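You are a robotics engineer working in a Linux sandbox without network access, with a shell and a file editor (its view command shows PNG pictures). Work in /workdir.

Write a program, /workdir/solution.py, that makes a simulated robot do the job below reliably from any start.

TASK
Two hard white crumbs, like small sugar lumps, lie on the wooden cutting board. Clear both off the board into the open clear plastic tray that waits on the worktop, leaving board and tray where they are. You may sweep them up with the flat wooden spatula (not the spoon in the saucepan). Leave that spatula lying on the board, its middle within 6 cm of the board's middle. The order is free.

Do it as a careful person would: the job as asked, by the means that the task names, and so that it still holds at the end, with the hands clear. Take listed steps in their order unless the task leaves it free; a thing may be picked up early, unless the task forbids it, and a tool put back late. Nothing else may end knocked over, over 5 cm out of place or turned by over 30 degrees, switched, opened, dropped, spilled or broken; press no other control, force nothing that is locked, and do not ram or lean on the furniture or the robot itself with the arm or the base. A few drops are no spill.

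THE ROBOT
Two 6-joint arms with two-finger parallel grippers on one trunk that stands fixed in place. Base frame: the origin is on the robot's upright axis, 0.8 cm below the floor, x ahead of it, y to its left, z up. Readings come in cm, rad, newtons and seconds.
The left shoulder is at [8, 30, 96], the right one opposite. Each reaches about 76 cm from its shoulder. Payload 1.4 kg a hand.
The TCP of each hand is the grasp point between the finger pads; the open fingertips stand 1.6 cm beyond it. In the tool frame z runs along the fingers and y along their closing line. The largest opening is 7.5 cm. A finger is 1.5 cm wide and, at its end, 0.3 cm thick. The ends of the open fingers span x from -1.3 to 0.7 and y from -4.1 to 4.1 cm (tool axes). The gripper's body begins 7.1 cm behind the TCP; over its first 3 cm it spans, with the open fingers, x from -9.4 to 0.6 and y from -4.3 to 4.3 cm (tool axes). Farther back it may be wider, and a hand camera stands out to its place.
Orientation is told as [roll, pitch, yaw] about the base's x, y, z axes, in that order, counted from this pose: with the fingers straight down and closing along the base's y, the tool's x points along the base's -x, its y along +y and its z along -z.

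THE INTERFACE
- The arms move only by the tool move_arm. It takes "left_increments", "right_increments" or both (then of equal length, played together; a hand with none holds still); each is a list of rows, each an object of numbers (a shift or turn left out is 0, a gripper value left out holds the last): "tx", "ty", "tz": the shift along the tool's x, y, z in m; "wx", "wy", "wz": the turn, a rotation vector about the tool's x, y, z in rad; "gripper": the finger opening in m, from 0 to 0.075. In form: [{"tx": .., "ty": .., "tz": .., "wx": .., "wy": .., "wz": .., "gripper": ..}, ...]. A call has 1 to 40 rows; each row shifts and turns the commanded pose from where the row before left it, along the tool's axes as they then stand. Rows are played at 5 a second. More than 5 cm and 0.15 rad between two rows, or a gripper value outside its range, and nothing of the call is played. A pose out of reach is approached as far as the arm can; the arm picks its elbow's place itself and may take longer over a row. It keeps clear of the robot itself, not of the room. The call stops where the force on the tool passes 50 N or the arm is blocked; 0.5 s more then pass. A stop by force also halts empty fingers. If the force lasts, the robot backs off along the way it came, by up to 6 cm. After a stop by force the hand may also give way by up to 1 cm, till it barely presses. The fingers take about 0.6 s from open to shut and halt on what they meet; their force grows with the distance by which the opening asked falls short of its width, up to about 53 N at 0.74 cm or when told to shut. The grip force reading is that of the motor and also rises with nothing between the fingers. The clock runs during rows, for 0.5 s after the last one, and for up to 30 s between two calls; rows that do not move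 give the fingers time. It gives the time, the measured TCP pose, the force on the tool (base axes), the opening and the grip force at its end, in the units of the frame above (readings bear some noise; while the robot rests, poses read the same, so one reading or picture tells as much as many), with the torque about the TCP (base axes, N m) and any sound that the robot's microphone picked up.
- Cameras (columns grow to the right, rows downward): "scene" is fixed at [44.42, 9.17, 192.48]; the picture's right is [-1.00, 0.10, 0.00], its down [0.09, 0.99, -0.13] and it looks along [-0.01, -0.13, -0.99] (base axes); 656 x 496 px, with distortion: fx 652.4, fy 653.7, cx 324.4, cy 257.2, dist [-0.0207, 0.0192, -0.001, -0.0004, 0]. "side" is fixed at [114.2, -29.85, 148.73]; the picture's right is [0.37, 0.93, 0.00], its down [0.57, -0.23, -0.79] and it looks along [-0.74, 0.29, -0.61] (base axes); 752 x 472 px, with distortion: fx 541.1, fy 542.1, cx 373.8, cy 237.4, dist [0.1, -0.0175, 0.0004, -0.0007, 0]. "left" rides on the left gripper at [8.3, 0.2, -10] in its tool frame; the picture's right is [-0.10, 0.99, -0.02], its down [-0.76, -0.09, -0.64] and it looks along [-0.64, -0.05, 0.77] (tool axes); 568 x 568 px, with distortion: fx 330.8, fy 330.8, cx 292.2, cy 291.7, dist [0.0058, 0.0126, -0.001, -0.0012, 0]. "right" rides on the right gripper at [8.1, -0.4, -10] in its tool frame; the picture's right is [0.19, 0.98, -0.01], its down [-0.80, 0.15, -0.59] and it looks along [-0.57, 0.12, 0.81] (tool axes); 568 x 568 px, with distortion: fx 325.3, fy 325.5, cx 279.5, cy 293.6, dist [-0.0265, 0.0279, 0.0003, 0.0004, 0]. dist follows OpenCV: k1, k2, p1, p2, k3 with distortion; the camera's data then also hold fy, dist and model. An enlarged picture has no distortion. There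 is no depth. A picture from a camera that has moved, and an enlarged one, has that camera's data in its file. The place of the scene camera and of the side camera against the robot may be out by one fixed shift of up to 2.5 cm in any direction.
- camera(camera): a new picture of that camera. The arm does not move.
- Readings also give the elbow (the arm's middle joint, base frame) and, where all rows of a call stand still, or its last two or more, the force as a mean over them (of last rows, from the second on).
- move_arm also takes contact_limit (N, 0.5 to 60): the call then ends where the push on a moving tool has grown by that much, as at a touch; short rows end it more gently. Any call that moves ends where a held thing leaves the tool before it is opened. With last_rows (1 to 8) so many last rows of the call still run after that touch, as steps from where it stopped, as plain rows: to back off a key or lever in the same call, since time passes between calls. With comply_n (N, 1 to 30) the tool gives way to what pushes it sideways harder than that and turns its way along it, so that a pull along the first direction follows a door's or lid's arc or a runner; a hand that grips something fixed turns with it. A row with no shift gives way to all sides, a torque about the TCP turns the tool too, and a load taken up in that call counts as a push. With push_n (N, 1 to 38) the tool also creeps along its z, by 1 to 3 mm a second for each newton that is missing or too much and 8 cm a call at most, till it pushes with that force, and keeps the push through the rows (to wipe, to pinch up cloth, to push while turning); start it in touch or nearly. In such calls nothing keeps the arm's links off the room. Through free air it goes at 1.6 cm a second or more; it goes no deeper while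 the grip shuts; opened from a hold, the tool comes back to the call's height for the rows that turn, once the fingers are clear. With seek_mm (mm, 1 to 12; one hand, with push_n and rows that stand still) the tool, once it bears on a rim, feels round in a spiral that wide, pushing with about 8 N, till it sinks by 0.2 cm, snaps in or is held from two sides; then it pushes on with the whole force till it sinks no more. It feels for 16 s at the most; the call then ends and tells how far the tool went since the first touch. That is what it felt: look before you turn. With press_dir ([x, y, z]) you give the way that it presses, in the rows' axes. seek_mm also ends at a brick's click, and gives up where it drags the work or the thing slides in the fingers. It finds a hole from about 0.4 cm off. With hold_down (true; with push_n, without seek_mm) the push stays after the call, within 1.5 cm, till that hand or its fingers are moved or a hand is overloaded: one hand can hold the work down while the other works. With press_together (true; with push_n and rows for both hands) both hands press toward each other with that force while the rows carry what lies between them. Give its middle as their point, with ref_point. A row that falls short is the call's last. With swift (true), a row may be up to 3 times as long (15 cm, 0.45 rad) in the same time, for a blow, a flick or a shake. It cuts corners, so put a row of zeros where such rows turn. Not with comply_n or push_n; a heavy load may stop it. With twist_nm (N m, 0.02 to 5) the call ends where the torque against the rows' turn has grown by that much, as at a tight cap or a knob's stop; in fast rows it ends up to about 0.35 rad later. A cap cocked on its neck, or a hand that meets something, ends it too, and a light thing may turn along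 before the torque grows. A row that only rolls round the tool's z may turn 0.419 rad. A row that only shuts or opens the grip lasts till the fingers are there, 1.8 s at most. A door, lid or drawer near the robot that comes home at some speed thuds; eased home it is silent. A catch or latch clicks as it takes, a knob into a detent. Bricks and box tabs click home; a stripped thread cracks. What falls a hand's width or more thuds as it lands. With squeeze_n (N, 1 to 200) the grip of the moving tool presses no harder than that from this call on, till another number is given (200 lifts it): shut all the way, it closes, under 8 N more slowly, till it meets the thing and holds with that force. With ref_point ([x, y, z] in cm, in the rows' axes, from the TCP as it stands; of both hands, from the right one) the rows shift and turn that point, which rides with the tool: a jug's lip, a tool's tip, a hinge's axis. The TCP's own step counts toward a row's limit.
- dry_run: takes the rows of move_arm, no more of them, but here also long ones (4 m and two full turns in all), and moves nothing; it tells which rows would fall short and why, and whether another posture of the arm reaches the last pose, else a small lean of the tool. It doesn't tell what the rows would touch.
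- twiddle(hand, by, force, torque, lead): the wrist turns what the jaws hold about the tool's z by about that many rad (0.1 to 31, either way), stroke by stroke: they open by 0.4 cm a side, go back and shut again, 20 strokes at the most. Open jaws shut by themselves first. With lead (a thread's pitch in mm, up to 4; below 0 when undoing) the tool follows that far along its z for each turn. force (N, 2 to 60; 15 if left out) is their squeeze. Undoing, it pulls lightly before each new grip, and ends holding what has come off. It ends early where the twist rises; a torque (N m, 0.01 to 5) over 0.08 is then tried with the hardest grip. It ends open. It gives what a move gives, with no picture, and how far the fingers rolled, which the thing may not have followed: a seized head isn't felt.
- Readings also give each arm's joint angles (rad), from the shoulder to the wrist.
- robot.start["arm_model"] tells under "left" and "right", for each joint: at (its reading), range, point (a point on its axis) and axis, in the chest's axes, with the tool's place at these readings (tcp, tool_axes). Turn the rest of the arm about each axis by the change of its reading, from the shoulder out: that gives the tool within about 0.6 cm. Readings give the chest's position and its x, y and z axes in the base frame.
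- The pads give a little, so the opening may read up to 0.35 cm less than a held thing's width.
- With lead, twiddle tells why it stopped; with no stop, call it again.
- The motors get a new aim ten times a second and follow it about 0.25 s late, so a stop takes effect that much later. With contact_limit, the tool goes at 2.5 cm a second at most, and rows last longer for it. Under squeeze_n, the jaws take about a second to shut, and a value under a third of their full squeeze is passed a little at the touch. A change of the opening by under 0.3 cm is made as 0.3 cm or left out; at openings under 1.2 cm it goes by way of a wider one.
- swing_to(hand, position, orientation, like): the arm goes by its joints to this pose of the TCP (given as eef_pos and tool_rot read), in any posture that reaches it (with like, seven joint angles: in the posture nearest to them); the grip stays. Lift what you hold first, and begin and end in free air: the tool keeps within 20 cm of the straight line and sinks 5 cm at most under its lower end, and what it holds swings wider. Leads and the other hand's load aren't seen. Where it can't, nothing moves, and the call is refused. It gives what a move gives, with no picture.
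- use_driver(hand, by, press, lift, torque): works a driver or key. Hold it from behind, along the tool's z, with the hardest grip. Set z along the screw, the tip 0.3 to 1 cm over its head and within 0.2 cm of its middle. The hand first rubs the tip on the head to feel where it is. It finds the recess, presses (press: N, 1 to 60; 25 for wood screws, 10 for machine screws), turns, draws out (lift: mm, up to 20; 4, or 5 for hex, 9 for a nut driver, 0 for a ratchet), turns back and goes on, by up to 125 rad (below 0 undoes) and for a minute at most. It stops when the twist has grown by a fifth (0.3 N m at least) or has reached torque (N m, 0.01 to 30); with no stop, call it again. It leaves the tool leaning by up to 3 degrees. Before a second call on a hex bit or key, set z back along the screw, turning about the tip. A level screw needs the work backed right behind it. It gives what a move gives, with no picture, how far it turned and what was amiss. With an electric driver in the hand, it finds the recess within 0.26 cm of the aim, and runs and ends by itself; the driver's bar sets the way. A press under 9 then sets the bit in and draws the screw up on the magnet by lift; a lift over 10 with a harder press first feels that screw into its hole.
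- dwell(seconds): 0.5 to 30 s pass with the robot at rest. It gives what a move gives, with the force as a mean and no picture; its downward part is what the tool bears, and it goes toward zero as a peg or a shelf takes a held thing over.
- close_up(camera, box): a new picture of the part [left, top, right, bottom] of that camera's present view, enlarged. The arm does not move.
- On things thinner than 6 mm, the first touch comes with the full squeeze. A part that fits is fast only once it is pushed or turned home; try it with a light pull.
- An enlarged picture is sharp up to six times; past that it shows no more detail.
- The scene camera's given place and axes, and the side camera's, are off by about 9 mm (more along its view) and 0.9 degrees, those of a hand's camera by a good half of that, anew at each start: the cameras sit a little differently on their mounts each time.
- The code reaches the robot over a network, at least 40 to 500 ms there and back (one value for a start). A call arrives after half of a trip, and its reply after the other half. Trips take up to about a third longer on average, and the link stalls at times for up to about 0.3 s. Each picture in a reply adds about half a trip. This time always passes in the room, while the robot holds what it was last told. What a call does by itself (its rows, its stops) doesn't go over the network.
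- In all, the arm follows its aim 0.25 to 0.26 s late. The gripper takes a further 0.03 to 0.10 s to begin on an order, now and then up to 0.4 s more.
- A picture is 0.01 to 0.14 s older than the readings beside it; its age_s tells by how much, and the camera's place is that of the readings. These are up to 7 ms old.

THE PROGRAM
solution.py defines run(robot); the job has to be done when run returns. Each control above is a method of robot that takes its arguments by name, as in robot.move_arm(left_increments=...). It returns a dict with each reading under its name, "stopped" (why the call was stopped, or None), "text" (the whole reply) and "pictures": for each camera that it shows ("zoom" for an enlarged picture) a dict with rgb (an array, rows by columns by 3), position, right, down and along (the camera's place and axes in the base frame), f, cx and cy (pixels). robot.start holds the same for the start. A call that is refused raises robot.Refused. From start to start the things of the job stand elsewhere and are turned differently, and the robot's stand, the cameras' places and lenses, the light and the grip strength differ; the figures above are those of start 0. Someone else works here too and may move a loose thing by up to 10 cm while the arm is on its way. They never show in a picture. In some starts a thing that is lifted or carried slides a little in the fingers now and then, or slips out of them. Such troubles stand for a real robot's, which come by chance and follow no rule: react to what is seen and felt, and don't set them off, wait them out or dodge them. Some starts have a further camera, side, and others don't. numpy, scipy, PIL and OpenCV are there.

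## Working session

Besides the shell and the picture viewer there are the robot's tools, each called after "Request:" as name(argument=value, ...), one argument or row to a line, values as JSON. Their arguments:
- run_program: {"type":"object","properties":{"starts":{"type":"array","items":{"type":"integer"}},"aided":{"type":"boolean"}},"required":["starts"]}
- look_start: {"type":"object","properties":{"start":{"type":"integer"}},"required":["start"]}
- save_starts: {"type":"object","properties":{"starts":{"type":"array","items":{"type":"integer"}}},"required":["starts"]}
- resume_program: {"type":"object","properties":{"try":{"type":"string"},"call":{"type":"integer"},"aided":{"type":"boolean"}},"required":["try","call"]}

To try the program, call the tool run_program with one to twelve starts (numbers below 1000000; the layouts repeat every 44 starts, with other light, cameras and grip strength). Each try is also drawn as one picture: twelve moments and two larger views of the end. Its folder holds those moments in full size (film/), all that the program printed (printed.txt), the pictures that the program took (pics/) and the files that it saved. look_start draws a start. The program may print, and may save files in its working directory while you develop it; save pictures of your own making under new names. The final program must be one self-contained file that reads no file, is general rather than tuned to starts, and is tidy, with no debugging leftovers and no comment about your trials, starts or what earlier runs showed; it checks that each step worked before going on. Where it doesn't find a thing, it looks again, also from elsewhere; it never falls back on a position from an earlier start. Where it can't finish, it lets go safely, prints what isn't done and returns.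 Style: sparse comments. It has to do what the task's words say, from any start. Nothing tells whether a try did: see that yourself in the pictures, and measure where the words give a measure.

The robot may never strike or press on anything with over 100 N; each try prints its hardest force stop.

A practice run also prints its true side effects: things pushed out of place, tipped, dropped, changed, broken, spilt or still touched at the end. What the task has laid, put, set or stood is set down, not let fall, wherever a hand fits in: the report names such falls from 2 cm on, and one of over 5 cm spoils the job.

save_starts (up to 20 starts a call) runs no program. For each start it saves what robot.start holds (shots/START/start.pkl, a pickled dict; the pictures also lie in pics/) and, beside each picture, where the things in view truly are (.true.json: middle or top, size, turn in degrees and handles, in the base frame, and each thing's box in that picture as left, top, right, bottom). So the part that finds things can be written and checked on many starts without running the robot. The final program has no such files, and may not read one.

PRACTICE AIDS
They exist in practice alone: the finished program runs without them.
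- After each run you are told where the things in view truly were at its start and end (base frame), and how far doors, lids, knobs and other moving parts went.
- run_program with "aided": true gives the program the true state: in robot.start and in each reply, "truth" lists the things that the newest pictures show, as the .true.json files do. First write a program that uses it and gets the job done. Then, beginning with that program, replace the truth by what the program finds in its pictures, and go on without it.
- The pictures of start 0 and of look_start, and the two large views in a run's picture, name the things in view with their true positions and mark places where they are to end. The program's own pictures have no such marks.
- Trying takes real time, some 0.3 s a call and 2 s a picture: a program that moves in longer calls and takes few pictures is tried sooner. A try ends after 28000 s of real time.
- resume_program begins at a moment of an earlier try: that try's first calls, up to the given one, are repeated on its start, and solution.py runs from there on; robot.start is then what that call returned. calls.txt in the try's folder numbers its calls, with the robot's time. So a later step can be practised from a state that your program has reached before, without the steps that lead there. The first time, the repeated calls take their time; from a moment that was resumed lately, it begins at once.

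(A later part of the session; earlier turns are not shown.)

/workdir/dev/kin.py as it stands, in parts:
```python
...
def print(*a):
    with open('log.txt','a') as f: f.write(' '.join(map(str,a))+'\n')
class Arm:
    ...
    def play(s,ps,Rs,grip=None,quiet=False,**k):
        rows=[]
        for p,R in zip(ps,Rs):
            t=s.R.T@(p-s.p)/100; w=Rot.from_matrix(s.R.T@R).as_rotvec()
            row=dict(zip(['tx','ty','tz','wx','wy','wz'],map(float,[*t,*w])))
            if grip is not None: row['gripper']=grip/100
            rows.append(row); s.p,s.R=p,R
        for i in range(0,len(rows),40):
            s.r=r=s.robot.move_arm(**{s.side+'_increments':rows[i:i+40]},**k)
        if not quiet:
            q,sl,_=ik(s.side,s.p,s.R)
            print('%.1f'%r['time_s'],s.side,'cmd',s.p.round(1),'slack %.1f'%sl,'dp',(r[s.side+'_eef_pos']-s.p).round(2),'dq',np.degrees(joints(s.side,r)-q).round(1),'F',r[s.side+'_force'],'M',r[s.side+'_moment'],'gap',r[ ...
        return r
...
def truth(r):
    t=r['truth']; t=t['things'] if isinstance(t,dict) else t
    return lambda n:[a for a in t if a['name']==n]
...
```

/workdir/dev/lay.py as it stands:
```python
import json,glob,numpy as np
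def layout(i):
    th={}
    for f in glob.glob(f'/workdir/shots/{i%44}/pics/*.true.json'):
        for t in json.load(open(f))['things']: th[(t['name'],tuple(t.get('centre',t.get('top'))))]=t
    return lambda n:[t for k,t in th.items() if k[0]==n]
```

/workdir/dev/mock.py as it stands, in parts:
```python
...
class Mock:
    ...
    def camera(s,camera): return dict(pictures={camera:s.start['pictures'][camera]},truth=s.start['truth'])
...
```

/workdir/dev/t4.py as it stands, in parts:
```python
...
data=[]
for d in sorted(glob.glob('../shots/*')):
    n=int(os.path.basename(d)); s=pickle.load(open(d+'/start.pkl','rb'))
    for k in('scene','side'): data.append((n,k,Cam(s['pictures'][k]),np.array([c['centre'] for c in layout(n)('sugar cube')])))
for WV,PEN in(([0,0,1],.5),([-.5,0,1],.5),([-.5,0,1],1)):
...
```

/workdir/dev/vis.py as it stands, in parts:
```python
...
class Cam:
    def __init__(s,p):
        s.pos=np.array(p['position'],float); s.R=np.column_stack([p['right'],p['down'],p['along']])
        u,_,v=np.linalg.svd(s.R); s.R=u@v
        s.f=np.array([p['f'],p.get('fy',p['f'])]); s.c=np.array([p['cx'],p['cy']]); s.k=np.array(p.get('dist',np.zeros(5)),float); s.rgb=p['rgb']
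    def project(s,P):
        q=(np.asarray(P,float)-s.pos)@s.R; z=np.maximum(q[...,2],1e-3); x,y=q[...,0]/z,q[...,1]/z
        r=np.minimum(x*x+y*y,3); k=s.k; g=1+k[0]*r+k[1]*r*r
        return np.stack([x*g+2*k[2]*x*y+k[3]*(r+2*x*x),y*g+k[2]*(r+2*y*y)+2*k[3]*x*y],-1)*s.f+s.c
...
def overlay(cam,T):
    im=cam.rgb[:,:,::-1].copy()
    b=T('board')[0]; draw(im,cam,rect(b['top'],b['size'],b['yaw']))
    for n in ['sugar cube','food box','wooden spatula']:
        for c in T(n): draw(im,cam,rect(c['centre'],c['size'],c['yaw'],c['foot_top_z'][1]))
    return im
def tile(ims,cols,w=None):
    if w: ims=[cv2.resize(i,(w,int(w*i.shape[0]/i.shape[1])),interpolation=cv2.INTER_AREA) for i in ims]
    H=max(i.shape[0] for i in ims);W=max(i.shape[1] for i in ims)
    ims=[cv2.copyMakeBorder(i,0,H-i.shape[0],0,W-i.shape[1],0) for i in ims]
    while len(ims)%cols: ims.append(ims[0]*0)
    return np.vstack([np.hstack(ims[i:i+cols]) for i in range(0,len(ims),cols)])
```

View /workdir/dev/v.png

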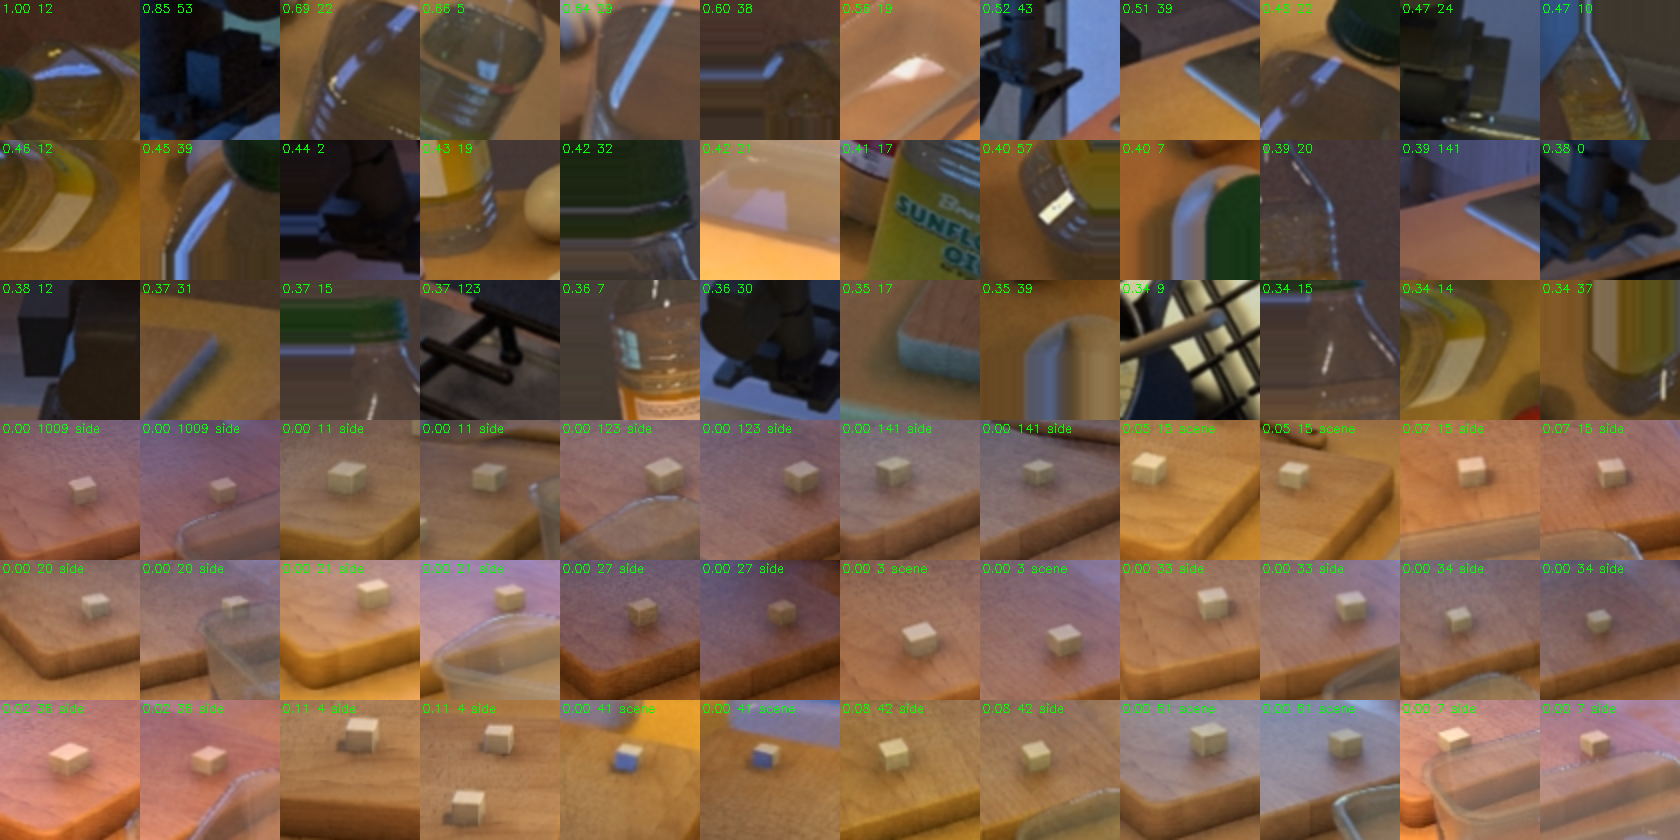

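```bash
cd /workdir/dev; cat > t5.py <<'E'
from vis import *
from lay import layout
import glob,os
np.set_printoptions(suppress=True,precision=2,linewidth=200)
rr=np.hypot(*np.mgrid[-12:13,-12:13]); RING=((rr>6.5)&(rr<12)).astype(np.float32); RING/=RING.sum()
def spots(cam,z):
    H,W=cam.rgb.shape[:2]
    u,v=np.meshgrid((np.arange(W)-cam.c[0])/cam.f[0],(np.arange(H)-cam.c[1])/cam.f[1])
    sc=cam.f[0]*(u*cam.R[2,0]+v*cam.R[2,1]+cam.R[2,2])/(z-cam.pos[2])
    lev=np.round(np.log(np.maximum(sc,1e-3)/4)/.25); out=np.zeros((H,W),np.float32)
    for l in np.unique(lev[sc>cam.f[0]/160]):
        k=np.exp(-.25*l); s=cv2.resize(cam.rgb,None,fx=k,fy=k,interpolation=cv2.INTER_AREA)
        g=np.log(cv2.medianBlur(s,19)+np.float32(25)); d=cv2.GaussianBlur(np.log(s+np.float32(25))-g,(0,0),.6)
        w=np.minimum(np.maximum(d[...,1],d[...,2]).clip(0),CAP)
        resp=cv2.GaussianBlur(w,(0,0),1.8)-PEN*cv2.filter2D(np.minimum(np.abs(d).max(-1),CAP),-1,RING)
        resp*=np.clip((g[...,0]-g[...,1]+.02)/.06,0,1)*np.clip((g[...,0]-np.log(70))/.3,0,1)
        out=np.where(lev==l,cv2.resize(resp,(W,H)),out)
    return out/CAP
data=[]
for d in sorted(glob.glob('../shots/*')):
    n=int(os.path.basename(d)); s=pickle.load(open(d+'/start.pkl','rb'))
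    for k in('scene','side'): data.append((n,k,Cam(s['pictures'][k]),np.array([c['centre'] for c in layout(n)('sugar cube')])))
def crop(c,uv,t):
    im=cv2.resize(cv2.getRectSubPix(c.rgb,(70,70),tuple(map(float,uv)))[...,::-1],(110,110)); cv2.putText(im,t,(2,12),0,.4,(0,255,0)); return im
for CAP,PEN in((.4,1.5),(.25,2),(.15,1),(.25,1)):
  F=[];M=[];rows=[]
  for n,k,c,C in data:
    R=spots(c,91); m=(R==cv2.dilate(R,np.ones((15,15))))&(R>.005); v,u=np.nonzero(m); uv=np.c_[u,v]; s=R[m]
    d=(np.linalg.norm(uv[:,None]-c.project(C),axis=-1)<45).any(1)
    t=np.sort(np.r_[s[d],0,0])[-2]; rows.append((t,np.r_[s[~d],0].max()))
    F+=[(a,crop(c,b,f'{a:.2f} {n}')) for a,b in zip(s[~d],uv[~d]) if a>.1]
    M+=[(t,crop(c,b,f'{t:.2f} {n} {k}')) for b in c.project(C)]
  a=np.array(rows); print(CAP,PEN,'true',np.percentile(a[:,0],[0,5,25,50]),'false',np.percentile(a[:,1],[50,75,95,100]),(a[:,0]>a[:,1]).mean())
F.sort(key=lambda a:-a[0]); M.sort(key=lambda a:a[0])
cv2.imwrite('v.png',tile([f[1] for f in F[:24]+M[:12]],12))
E
python3 t5.py
```

```text
0.4 1.5 true [0.08 0.24 0.53 0.64] false [0.53 0.6  0.75 0.81] 0.6833333333333333
0.25 2 true [0.   0.18 0.35 0.46] false [0.41 0.5  0.65 0.75] 0.6083333333333333
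0.15 1 true [0.29 0.37 0.53 0.58] false [0.6  0.65 0.74 0.8 ] 0.35833333333333334
0.25 1 true [0.3  0.4  0.6  0.68] false [0.63 0.69 0.78 0.83] 0.6416666666666667
```

View /workdir/dev/v.png

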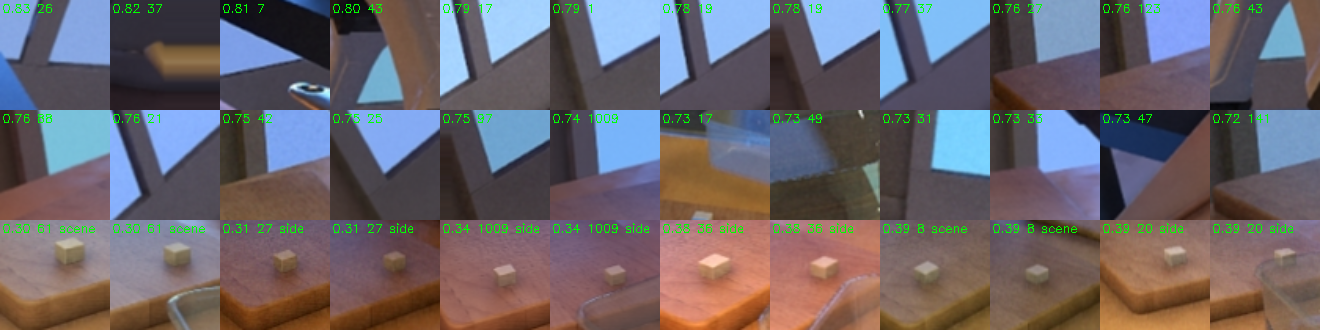

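```bash
cd /workdir/dev; python3 - <<'E'
s=open('t5.py').read()
s=s.replace("resp=cv2.GaussianBlur(w,(0,0),1.8)-PEN*cv2.filter2D(np.minimum(np.abs(d).max(-1),CAP),-1,RING)",
"l=(d+g)[...,1:].mean(-1); sd=np.sqrt(np.maximum(cv2.filter2D(l*l,-1,RING)-cv2.filter2D(l,-1,RING)**2,0)); resp=cv2.GaussianBlur(w,(0,0),1.8)/(1+(sd/PEN)**2)")
s=s.replace("((.4,1.5),(.25,2),(.15,1),(.25,1))","((.6,.1),(.4,.07),(.3,.07),(.4,.1))")
open('t5.py','w').write(s)
E
python3 t5.py
```

```text
Traceback (most recent call last):
  File "/workdir/dev/t5.py", line 28, in <module>
    R=spots(c,91); m=(R==cv2.dilate(R,np.ones((15,15))))&(R>.005); v,u=np.nonzero(m); uv=np.c_[u,v]; s=R[m]
  File "/workdir/dev/t5.py", line 17, in spots
    out=np.where(lev==l,cv2.resize(resp,(W,H)),out)
                 ^^^^^^
ValueError: operands could not be broadcast together with shapes (496,656) (301,398) 
```

View /workdir/dev/v.png

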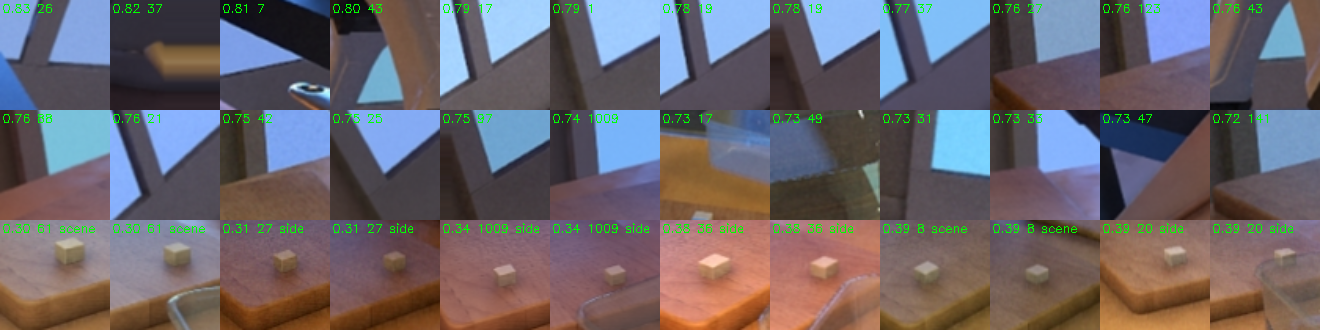

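```bash
cd /workdir/dev; sed -i 's/l=(d+g)\[...,1:\].mean(-1)/m=(d+g)[...,1:].mean(-1)/; s/filter2D(l\*l/filter2D(m*m/; s/filter2D(l,-1/filter2D(m,-1/' t5.py; python3 t5.py
```

```text
0.6 0.1 true [0.05 0.16 0.35 0.49] false [0.28 0.33 0.49 0.67] 0.7833333333333333
0.4 0.07 true [0.04 0.15 0.32 0.42] false [0.28 0.32 0.43 0.72] 0.8083333333333333
0.3 0.07 true [0.06 0.2  0.35 0.44] false [0.34 0.39 0.48 0.72] 0.75
0.4 0.1 true [0.07 0.23 0.44 0.55] false [0.38 0.44 0.56 0.83] 0.8
```

View /workdir/dev/v.png

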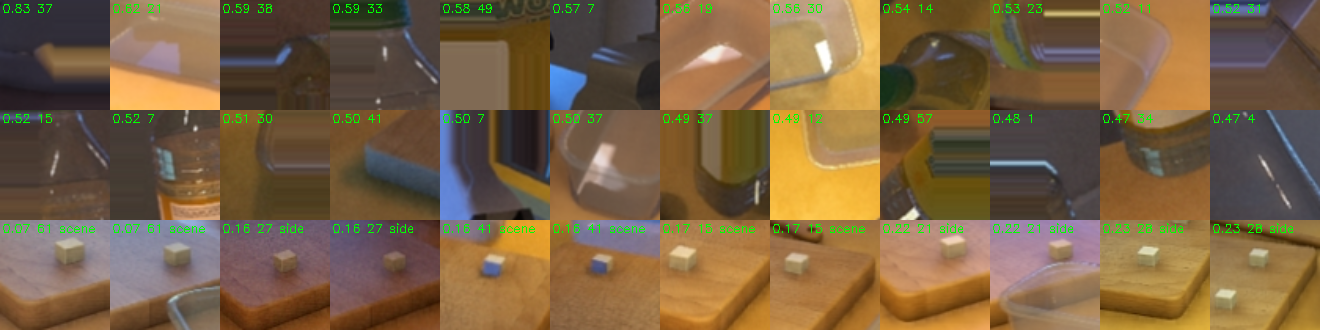

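```bash
mkdir -p /workdir/src; cd /workdir/src; cat > a_geom.py <<'E'
"""Clear two crumbs from a cutting board into a tray and leave the spatula on the board.

The arms and cameras are calibrated on the grain of the board. After that the program
repeats one cycle: look, choose the next step, plan it by sampling, do it, check it.
Lengths are in cm and angles in rad.
"""
import itertools
from dataclasses import dataclass
from functools import cached_property

import cv2
import numpy as np
from scipy.spatial import ConvexHull
from scipy.spatial.transform import Rotation

SIDES = ("left", "right")
SHOULDER = {"left": np.array([6.0, 30.0, 96.0]), "right": np.array([6.0, -30.0, 96.0])}
SHOULDER_OFFSET, UPPER_ARM, WRIST_LINK = 2.0, 26.4, 7.39
FOREARM, ELBOW_BEND = np.hypot(6, 24.5), np.arctan2(6, 24.5)
WRIST_TO_TCP = np.array([4.39, 0.0, 16.65])
JOINT_MIN = np.array([-2.58, -1.535, ELBOW_BEND + 0.15, -1.535, -1.535, -2.059])
JOINT_MAX = np.array([2.58, 2.059, 3.05, 1.535, 1.535, 2.059])
FOLDED = np.array([0.0, -0.3, 1.55, 1.42, 0.0, 0.0])
# Sections of a finger in the tool frame: z, least x, greatest x, thickness.
FINGER = np.array([[1.6, -0.9, 0.5, 0.3], [0.5, -1.8, 0.6, 0.5], [-0.6, -2.8, 0.7, 0.8],
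                   [-1.6, -3.8, 0.8, 1.2], [-2.6, -4.8, 0.9, 1.6], [-3.6, -7.0, 1.0, 2.2],
                   [-4.6, -9.2, 1.0, 2.8]])
UP = np.array([0.0, 0.0, 1.0])
RANDOM = np.random.default_rng(0)


class Setback(Exception):
    """A step did not work, so the scene has to be looked at again."""


# ---------------------------------------------------------------- geometry

def turn(axis, angle):
    angle = np.asarray(angle, float)
    i, j = (axis + 1) % 3, (axis + 2) % 3
    rot = np.zeros(angle.shape + (3, 3))
    rot[..., axis, axis] = 1
    rot[..., i, i] = rot[..., j, j] = np.cos(angle)
    rot[..., j, i] = np.sin(angle)
    rot[..., i, j] = -rot[..., j, i]
    return rot


def rx(angle):
    return turn(0, angle)


def ry(angle):
    return turn(1, angle)


def rz(angle):
    return turn(2, angle)


def apply(rot, vector):
    return np.einsum("...ij,...j->...i", rot, vector)


def norm(vector):
    return np.linalg.norm(vector, axis=-1)


def xyz(x, y, z=0.0):
    return np.stack(np.broadcast_arrays(x, y, z), -1).astype(float)


def bearing(vector):
    return np.arctan2(vector[..., 1], vector[..., 0])


def pointing(heading, tilt, roll=0.0):
    """Tool axes with the fingers tilted from straight down toward a heading."""
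    return rz(heading) @ ry(np.pi - tilt) @ rz(roll)


def plane_grid(middle, half, step):
    ticks = np.arange(-half, half + step / 2, step)
    return middle + xyz(*np.meshgrid(ticks, ticks))


@dataclass
class Box:
    """An upright box, given by the middle of its top."""
    top: np.ndarray
    yaw: float
    half: np.ndarray
    height: float

    @property
    def foot(self):
        return self.top - UP * self.height

    def overhang(self, points):
        return np.abs((points - self.top) @ rz(self.yaw))[..., :2] - self.half

    def inset(self, points):
        return -self.overhang(points).max(-1)

    def distance(self, points):
        out = np.concatenate([self.overhang(points), points[..., 2:] - self.top[2]], -1)
        return norm(np.maximum(out, 0)) + np.minimum(out.max(-1), 0)

    def corners(self, margin=0.0):
        x, y = self.half + margin
        return self.top + xyz([x, -x, -x, x], [y, y, -y, -y]) @ rz(self.yaw).T


# ---------------------------------------------------------------- kinematics

def joint_angles(side, readings):
    q = readings[side + "_joint angles"]
    sign = 1 if side == "right" else -1
    return np.array([sign * q[0], q[1], q[3], q[4], sign * (q[5] - np.pi / 2), sign * q[6]])


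def skeleton(side, q):
    """The elbow, both wrist joints and the TCP, and the tool's axes."""
    swing = rz(q[..., 0])
    pitch = np.cumsum(q[..., 1:4], -1) - [0, ELBOW_BEND, 0]
    links = xyz(np.sin(pitch), 0, np.cos(pitch)) * [[UPPER_ARM], [FOREARM], [WRIST_LINK]]
    chain = np.cumsum(links, -2) + [SHOULDER_OFFSET, 0, 0]
    chain = SHOULDER[side] + apply(swing[..., None, :, :], chain)
    rot = swing @ ry(pitch[..., 2]) @ rx(q[..., 4]) @ rz(q[..., 5])
    tcp = chain[..., 2, :] + rot @ WRIST_TO_TCP
    return np.concatenate([chain, tcp[..., None, :]], -2), rot


def forward(side, q):
    chain, rot = skeleton(side, q)
    return chain[..., 3, :], rot


def inverse(side, pos, rot):
    wrist = pos - rot @ WRIST_TO_TCP - SHOULDER[side]
    swing = bearing(wrist)
    local = rz(-swing) @ rot
    pitch = np.arctan2(local[..., 0, 2], local[..., 2, 2]) % (2 * np.pi)
    out = norm(wrist[..., :2]) - SHOULDER_OFFSET - WRIST_LINK * np.sin(pitch)
    up = wrist[..., 2] - WRIST_LINK * np.cos(pitch)
    cosine = (out ** 2 + up ** 2 - UPPER_ARM ** 2 - FOREARM ** 2) / (2 * UPPER_ARM * FOREARM)
    bend = np.arccos(np.clip(cosine, -1, 1))
    lift = np.arctan2(out, up) - np.arctan2(np.sin(bend), UPPER_ARM / FOREARM + np.cos(bend))
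    elbow = bend + ELBOW_BEND
    return np.stack([swing, lift, elbow, pitch - lift - elbow,
                     np.arcsin(np.clip(-local[..., 1, 2], -1, 1)),
                     np.arctan2(local[..., 1, 0], local[..., 1, 1])], -1)


def arm_parts(side, q, gap):
    """Convex point sets that together cover an arm."""
    chain, rot = skeleton(side, q)
    z, back, front, thick = FINGER.T
    hand = [np.vstack([xyz(x, sign * (gap / 2 + y), z) for x in (back, front) for y in (0, thick)])
            for sign in (-1, 1)]
    hand.append(np.array(list(itertools.product((-9.4, 1), (-6, 6), (-4.6, -9)))))
    hand.append(np.array(list(itertools.product((-8, 10.5), (-2.5, 2.5), (-9.5, -13)))))
    ball = 5.5 * np.vstack([np.eye(3), -np.eye(3)])
    joints = [SHOULDER[side], *chain[:3], chain[2] + 6 * rot[:, 2]]
    links = [np.vstack([a + ball, b + ball]) for a, b in itertools.pairwise(joints)]
    return [chain[3] + part @ rot.T for part in hand] + links


E
cat > b_view.py <<'E'
# ---------------------------------------------------------------- pictures

def blur(image, sigma):
    return cv2.GaussianBlur(image, (0, 0), sigma)


def peaks(image, radius, least):
    """Rows and columns of the local maxima, highest first."""
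    highest = cv2.dilate(image, np.ones((2 * radius + 1,) * 2, np.uint8))
    rows, columns = np.nonzero((image == highest) & (image > least))
    order = np.argsort(-image[rows, columns])
    return rows[order], columns[order]


class View:
    """A picture with the model of its camera."""

    def __init__(self, camera, picture, readings):
        self.camera = camera
        self.rgb = np.ascontiguousarray(picture["rgb"], np.uint8)
        self.log = np.log(self.rgb + np.float32(12))
        self.focal = np.array([picture["f"], picture.get("fy", picture["f"])], float)
        self.centre = np.array([picture["cx"], picture["cy"]], float)
        self.distortion = np.array(picture.get("dist", np.zeros(5)), float)
        axes = np.column_stack([picture["right"], picture["down"], picture["along"]])
        self.pos = np.array(picture["position"], float)
        self.rot = Rotation.from_matrix(axes).as_matrix()
        self.joints = {side: joint_angles(side, readings) for side in SIDES}
        self.gaps = {side: readings[side + "_finger_gap"] for side in SIDES}
        pos, rot = self.carrier(0)
        self.mount = (self.pos - pos) @ rot, rot.T @ self.rot
        self.play = np.zeros(6)
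        self.offset = np.zeros(6)
        self.points = self.pixels = self.free = None
        self.mask_arms({side: 0 for side in SIDES}, 22)

    def carrier(self, offset):
        if self.camera in SIDES:
            return forward(self.camera, self.joints[self.camera] + offset)
        return np.zeros(3), np.eye(3)

    def place(self, error):
        """Correct the pose by errors of the joints and the mount, in standard deviations."""
        spread = 1 if self.camera in SIDES else 4
        self.offset = 0.03 * error[:6] + 0.003 * self.play
        pos, rot = self.carrier(self.offset)
        shift = self.mount[1] @ (spread * error[6:9] * [0.3, 0.3, 0.7])
        tilt = Rotation.from_rotvec(spread * 0.006 * error[9:]).as_matrix()
        self.pos = pos + rot @ (self.mount[0] + shift)
        self.rot = rot @ self.mount[1] @ tilt

    def mask_arms(self, offsets, margin):
        free = np.ones(self.rgb.shape[:2], np.uint8)
        for side in SIDES:
            for part in arm_parts(side, self.joints[side] + offsets[side], self.gaps[side]):
                if ((part - self.pos) @ self.rot[:, 2]).min() > 1:
                    pixels = self.project(part).clip(-9000, 9000).astype(np.int32)
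                    cv2.fillConvexPoly(free, cv2.convexHull(pixels), 0)
        self.free = cv2.erode(free, np.ones((2 * margin + 1,) * 2, np.uint8)).astype(np.float32)

    def project(self, points):
        local = (points - self.pos) @ self.rot
        depth = np.maximum(local[..., 2], 0.1)
        x, y = local[..., 0] / depth, local[..., 1] / depth
        k1, k2, p1, p2 = self.distortion[:4]
        r = np.minimum(x * x + y * y, 2.5)
        gain = 1 + r * (k1 + k2 * r) + 2 * (p1 * y + p2 * x).clip(-0.1, 0.1)
        return np.stack([x * gain + p2 * r, y * gain + p1 * r], -1) * self.focal + self.centre

    def hit(self, pixels, height):
        """Where the rays through these pixels meet a level plane."""
        unit = ((pixels - self.centre) / self.focal).reshape(-1, 1, 2)
        rays = xyz(*cv2.undistortPoints(unit, np.eye(3), self.distortion)[:, 0].T, 1) @ self.rot.T
        return self.pos + rays * (height - self.pos[2]) / np.minimum(rays[:, 2:], -1e-3)

    def sample(self, image, points):
        """The values of an image at points in space, and whether each one is in view."""
        pixels = self.project(points).astype(np.float32).reshape(-1, points.shape[-2], 2)
        values = cv2.remap(image, pixels, None, cv2.INTER_LINEAR, borderMode=cv2.BORDER_REPLICATE)
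        seen = cv2.remap(self.free, pixels, None, cv2.INTER_NEAREST)
        shape = points.shape[:-1]
        return values.reshape(shape + image.shape[2:]), seen.reshape(shape)

    def steepness(self, points):
        return (self.pos[2] - points[..., 2]) / norm(self.pos - points)

    def spots(self, height):
        """For each pixel, how much it looks like a pale crumb on calm wood at this height."""
        size = self.rgb.shape[1::-1]
        x, y = np.meshgrid(*[(np.arange(n) - c) / f
                             for n, c, f in zip(size, self.centre, self.focal)])
        nearness = xyz(x, y, 1) @ self.rot[2] / (height - self.pos[2])
        levels = np.round(4 * np.log(np.maximum(nearness, 1e-4) * self.focal[0] / 4))
        radius = np.hypot(*np.mgrid[-11:12, -11:12])
        ring = ((radius > 6.5) & (radius < 11)).astype(np.float32)
        ring /= ring.sum()
        result = np.zeros(size[::-1], np.float32)
        for level in np.unique(levels[(nearness > 1 / 160) & (levels > -3) & (levels < 10)]):
            zoom = np.exp(-level / 4)
            small = cv2.resize(self.rgb, None, fx=zoom, fy=zoom, interpolation=cv2.INTER_AREA)
            log = blur(np.log(small + np.float32(25)), 0.6)
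            ground = np.log(cv2.medianBlur(small, 19) + np.float32(25))
            paler = blur(((log - ground)[..., 1:].max(-1) / 0.4).clip(0, 1), 1.8)
            grey = log[..., 1:].mean(-1)
            unrest = cv2.filter2D(grey ** 2, -1, ring) - cv2.filter2D(grey, -1, ring) ** 2
            warm = ((ground[..., 0] - ground[..., 1] + 0.04) / 0.06).clip(0, 1)
            lit = ((ground[..., 0] - np.log(65)) / 0.3).clip(0, 1)
            response = paler * warm * lit / (1 + unrest / 0.015)
            result = np.where(levels == level, cv2.resize(response, size), result)
        return (result * self.free).astype(np.float32)


# ---------------------------------------------------------------- calibration

class Chart:
    """A map of the board's grain, against which arms and cameras are calibrated."""
    HALF, STEP, PATCH = 36, 0.1, 20

    def __init__(self, middle, first):
        self.middle = middle.copy()
        self.errors = {camera: np.zeros(12) for camera in (*SIDES, "scene", "side")}
        self.warp = np.zeros(9)
        self.settled = False
        self.marks = plane_grid(middle, 9, 1.8).reshape(-1, 3)
        self.views = [first]
        self.grain = self.cover = self.agreement = None
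        first.points = self.marks[::5]
        first.pixels = first.project(first.points)
        self.redraw()

    def grid(self):
        return plane_grid(self.middle, self.HALF, self.STEP)

    def grain_of(self, view):
        log, seen = view.sample(view.log[..., :2].mean(-1), self.grid())
        return (blur(log, 0.8) - blur(log, 3.5)).clip(-0.04, 0.04) * seen, seen

    def redraw(self):
        total = weights = squares = square_weights = 1e-9
        for view in self.views:
            grain, seen = self.grain_of(view)
            weight = seen * float(view.steepness(self.middle)) ** 2
            total, weights = total + weight * grain, weights + weight
            squares, square_weights = squares + (weight * grain) ** 2, square_weights + weight ** 2
        self.cover = weights > 1e-3
        self.grain = total / weights * self.cover
        possible = squares * (weights ** 2 / square_weights - 1)
        self.agreement = blur(total ** 2 - squares, 5) / (blur(possible, 5) + 1e-6)

    def warped(self, points):
        offset = (points - self.middle)[:, :2]
        offset = offset + offset @ (0.15 * self.warp[:4].reshape(2, 2))
        offset /= 1 + offset @ (0.005 * self.warp[4:6, None])
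        return self.middle + xyz(*offset.T) + 5 * self.warp[6:]

    def match(self, view, search, tolerance):
        """Find patches of the grain in a view, within `search` of where they are expected."""
        grain, seen = self.grain_of(view)
        reach, size = round(search / self.STEP), 2 * self.PATCH + 1
        grain = np.pad(grain, reach)
        cells = np.round(((self.marks - self.middle)[:, :2] + self.HALF) / self.STEP).astype(int)
        pairs = []
        for cell in cells[(cells > self.PATCH).all(1) & (cells < len(seen) - size).all(1)]:
            x, y = cell - self.PATCH
            patch = np.s_[y:y + size, x:x + size]
            if not self.cover[patch].all() or (search < 1 and not seen[patch].all()):
                continue
            window = grain[y:y + size + 2 * reach, x:x + size + 2 * reach]
            fit = cv2.matchTemplate(window, self.grain[patch], cv2.TM_CCOEFF_NORMED)
            _, best, _, (u, v) = cv2.minMaxLoc(fit)
            if best > 0.3 and 0 < min(u, v) and max(u, v) < 2 * reach:
                fine = [(a - c) / (2 * (a - 2 * b + c) - 1e-9)
                        for a, b, c in (fit[v, u - 1:u + 2], fit[v - 1:v + 2, u])]
                pairs.append([cell, cell + np.add((u, v), fine) - reach])
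        if len(pairs) < 14:
            return False
        there, here = (np.array(pairs) * self.STEP - self.HALF).swapaxes(0, 1).copy()
        _, agree = cv2.findHomography(there, here, cv2.RANSAC, tolerance)
        keep = np.flatnonzero(agree)
        if len(keep) < 14:
            return False
        view.points = self.middle + xyz(*there[keep].T)
        view.pixels = view.project(self.middle + xyz(*here[keep].T))
        return True

    def misfit(self, view):
        view.place(self.errors[view.camera])
        return (view.project(self.warped(view.points)) - view.pixels).ravel() / 0.6

    def solve(self, views):
        """Gauss-Newton over the errors of the cameras, the play of each view and the map."""
        shared = [] if self.settled else [self.warp]
        blocks = shared + list(self.errors.values()) + [view.play for view in views]
        ends = np.cumsum([len(block) for block in blocks])
        index = {id(b): np.arange(end - len(b), end) for b, end in zip(blocks, ends)}
        for _ in range(3):
            normal, slope = np.eye(ends[-1]), np.concatenate(blocks)
            for view in views:
                own = shared + [self.errors[view.camera], view.play]
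                misfit, rows = self.misfit(view), []
                for block in own:
                    for k in range(len(block)):
                        block[k] += 1e-4
                        rows.append((self.misfit(view) - misfit) / 1e-4)
                        block[k] -= 1e-4
                rows, where = np.array(rows), np.concatenate([index[id(b)] for b in own])
                normal[np.ix_(where, where)] += rows @ rows.T
                slope[where] += rows @ misfit
            step = np.linalg.solve(normal, slope)
            for block in blocks:
                block -= step[index[id(block)]]
        for view in views:
            view.place(self.errors[view.camera])
            view.points = self.warped(view.points)
        if not self.settled:
            self.marks = self.warped(self.marks)
            self.middle[2] = self.marks[0, 2]
            self.warp[:] = 0
            self.redraw()

    def add(self, view):
        """Place a view as well as can be; tells whether it was matched to the grain."""
        known = sum(other.camera == view.camera for other in self.views)
        view.place(self.errors[view.camera])
        matched = self.match(view, 2.5 if known > 2 else 9, 0.3)
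        if matched:
            self.views.append(view)
            group = [v for v in self.views if v.camera == view.camera or not self.settled]
            self.solve(group)
            if self.match(view, 0.6, 0.08):
                self.solve(group)
            matched = norm(view.play) < 7 and self.misfit(view).std() < 3
            if not matched:
                self.views.pop()
                self.solve(group[:-1])
                view.play[:] = 0
                view.place(self.errors[view.camera])
        return matched


E
cat > ../dev/build.sh <<'E'
#!/bin/sh
# build.sh [tail]: main.py = the program; solution.py = program + optional dev tail
cd /workdir; cat src/*.py > dev/main.py; cat dev/main.py $1 > solution.py
E
chmod +x ../dev/build.sh; cd ../dev; cat ../src/*.py > main.py; cat > t6.py <<'E'
from main import *
import pickle,time,sys
from kin import truth
from vis import tile
np.set_printoptions(suppress=True,precision=2,linewidth=200)
ims=[]
for n in (0,9,10,15):
    s,log=pickle.load(open('../runs/008_start%d/log.pkl'%n,'rb')); T=truth(s)
    mid=np.mean([c['centre'] for c in T('sugar cube')],0)+[1,-1,3]
    E=[e for e in log if e['cam'] in SIDES and e['tag'] not in('open','end')]
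    V=[View(e['cam'],e['pic'],e['read']) for e in [E[i] for i in(9,17,13,10,15,0,8,4)]]
    V+=[View(e['cam'],e['pic'],log[-1]['read']) for e in log if e['cam']=='scene' and e['tag']=='board']
    ch=Chart(mid,V[0]); t=time.time()
    print(n,[(bool(ch.add(v)),len(v.points) if v.points is not None else 0,round(float(ch.middle[2]),1)) for v in V[1:]],T('board')[0]['top'][2],time.time()-t)
    rgb=np.median([v.sample(v.rgb,ch.grid())[0] for v in V],0).astype(np.uint8)
    ims+=[rgb[...,::-1]]+[cv2.cvtColor(a.clip(0,255).astype(np.uint8),cv2.COLOR_GRAY2BGR) for a in(128+ch.grain*3000,ch.agreement*255)]
cv2.imwrite('v.png',tile(ims,6,320))
E
python3 t6.py
```

```text
0 [(True, 72, 92.3), (True, 79, 91.6), (True, 46, 91.7), (True, 32, 91.6), (True, 63, 91.0), (True, 30, 91.1), (True, 48, 90.5), (True, 81, 90.7)] 90.0 4.904545068740845
9 [(True, 98, 99.0), (True, 89, 97.6), (False, 0, 97.6), (True, 46, 97.8), (True, 90, 97.8), (True, 35, 97.9), (True, 69, 97.5), (True, 71, 97.6)] 98.0 3.6744015216827393
10 [(True, 92, 89.8), (True, 79, 83.3), (True, 50, 82.2), (True, 35, 82.3), (True, 61, 84.2), (True, 41, 84.0), (True, 52, 84.2), (True, 61, 84.4)] 85.2 4.412093639373779
15 [(True, 94, 92.3), (True, 60, 87.0), (True, 49, 87.3), (True, 59, 87.8), (True, 90, 88.1), (True, 28, 88.2), (True, 39, 87.5), (True, 60, 87.7)] 88.1 4.425713300704956
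```

View /workdir/dev/v.png

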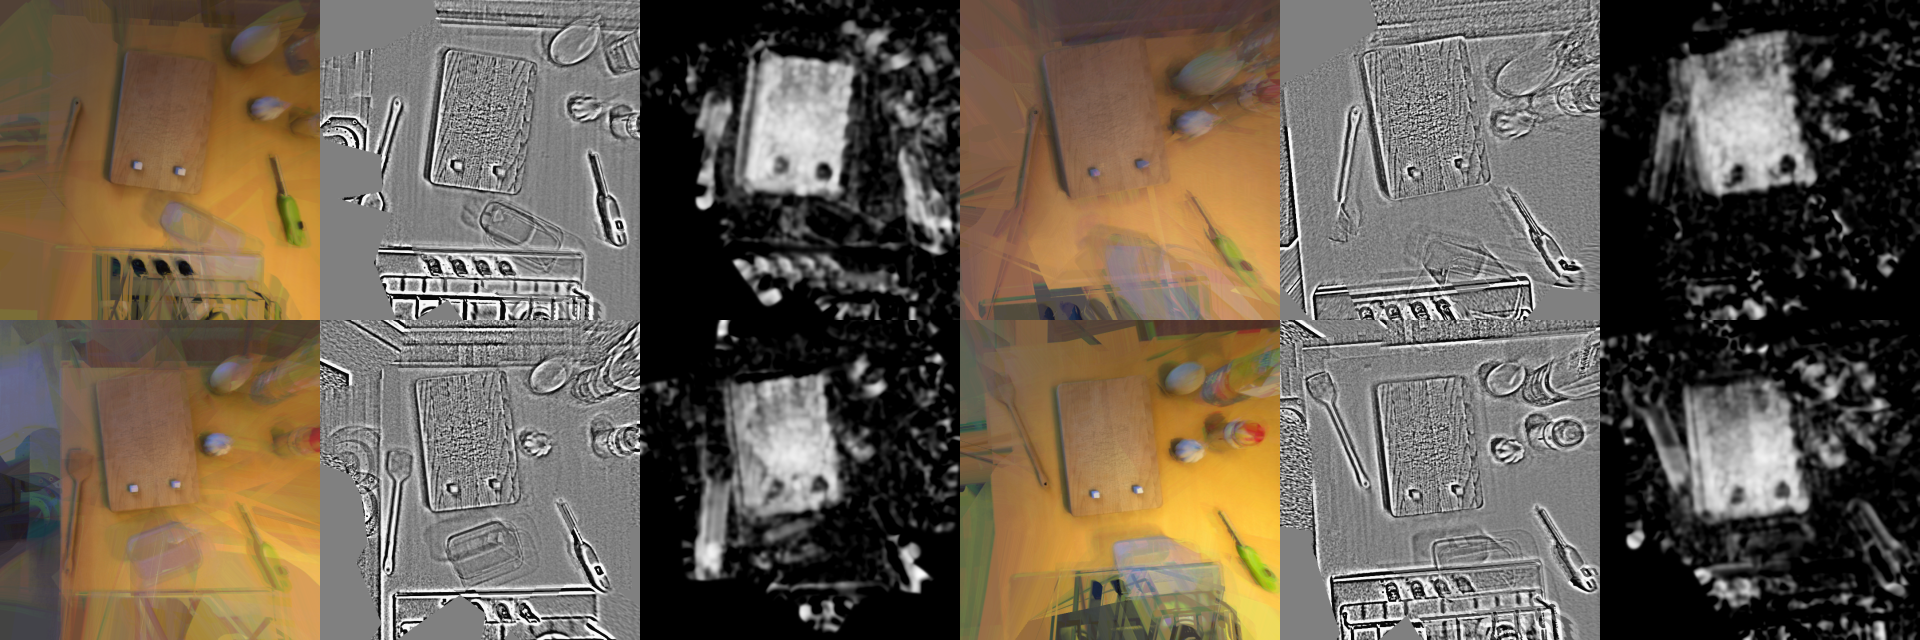

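```bash
cd /workdir/dev; cat > t7.py <<'E'
from vis import *
ims=[]
for n in (0,9,10,15):
    s,log=pickle.load(open('../runs/008_start%d/log.pkl'%n,'rb')); T=truth(s); t=np.array(T('food box')[0]['centre'])
    for e in [e for e in log if e['tag']=='tray'][:6]:
        c=Cam(e['pic']); r=int(24*c.f[0]/((t-c.pos)@c.R[:,2]))
        ims.append(cv2.resize(cv2.getRectSubPix(c.rgb,(r,r),tuple(map(float,c.project(t))))[...,::-1],(250,250)))
cv2.imwrite('v.png',tile(ims,6))
E
python3 t7.py
```

```text
(no output)
```

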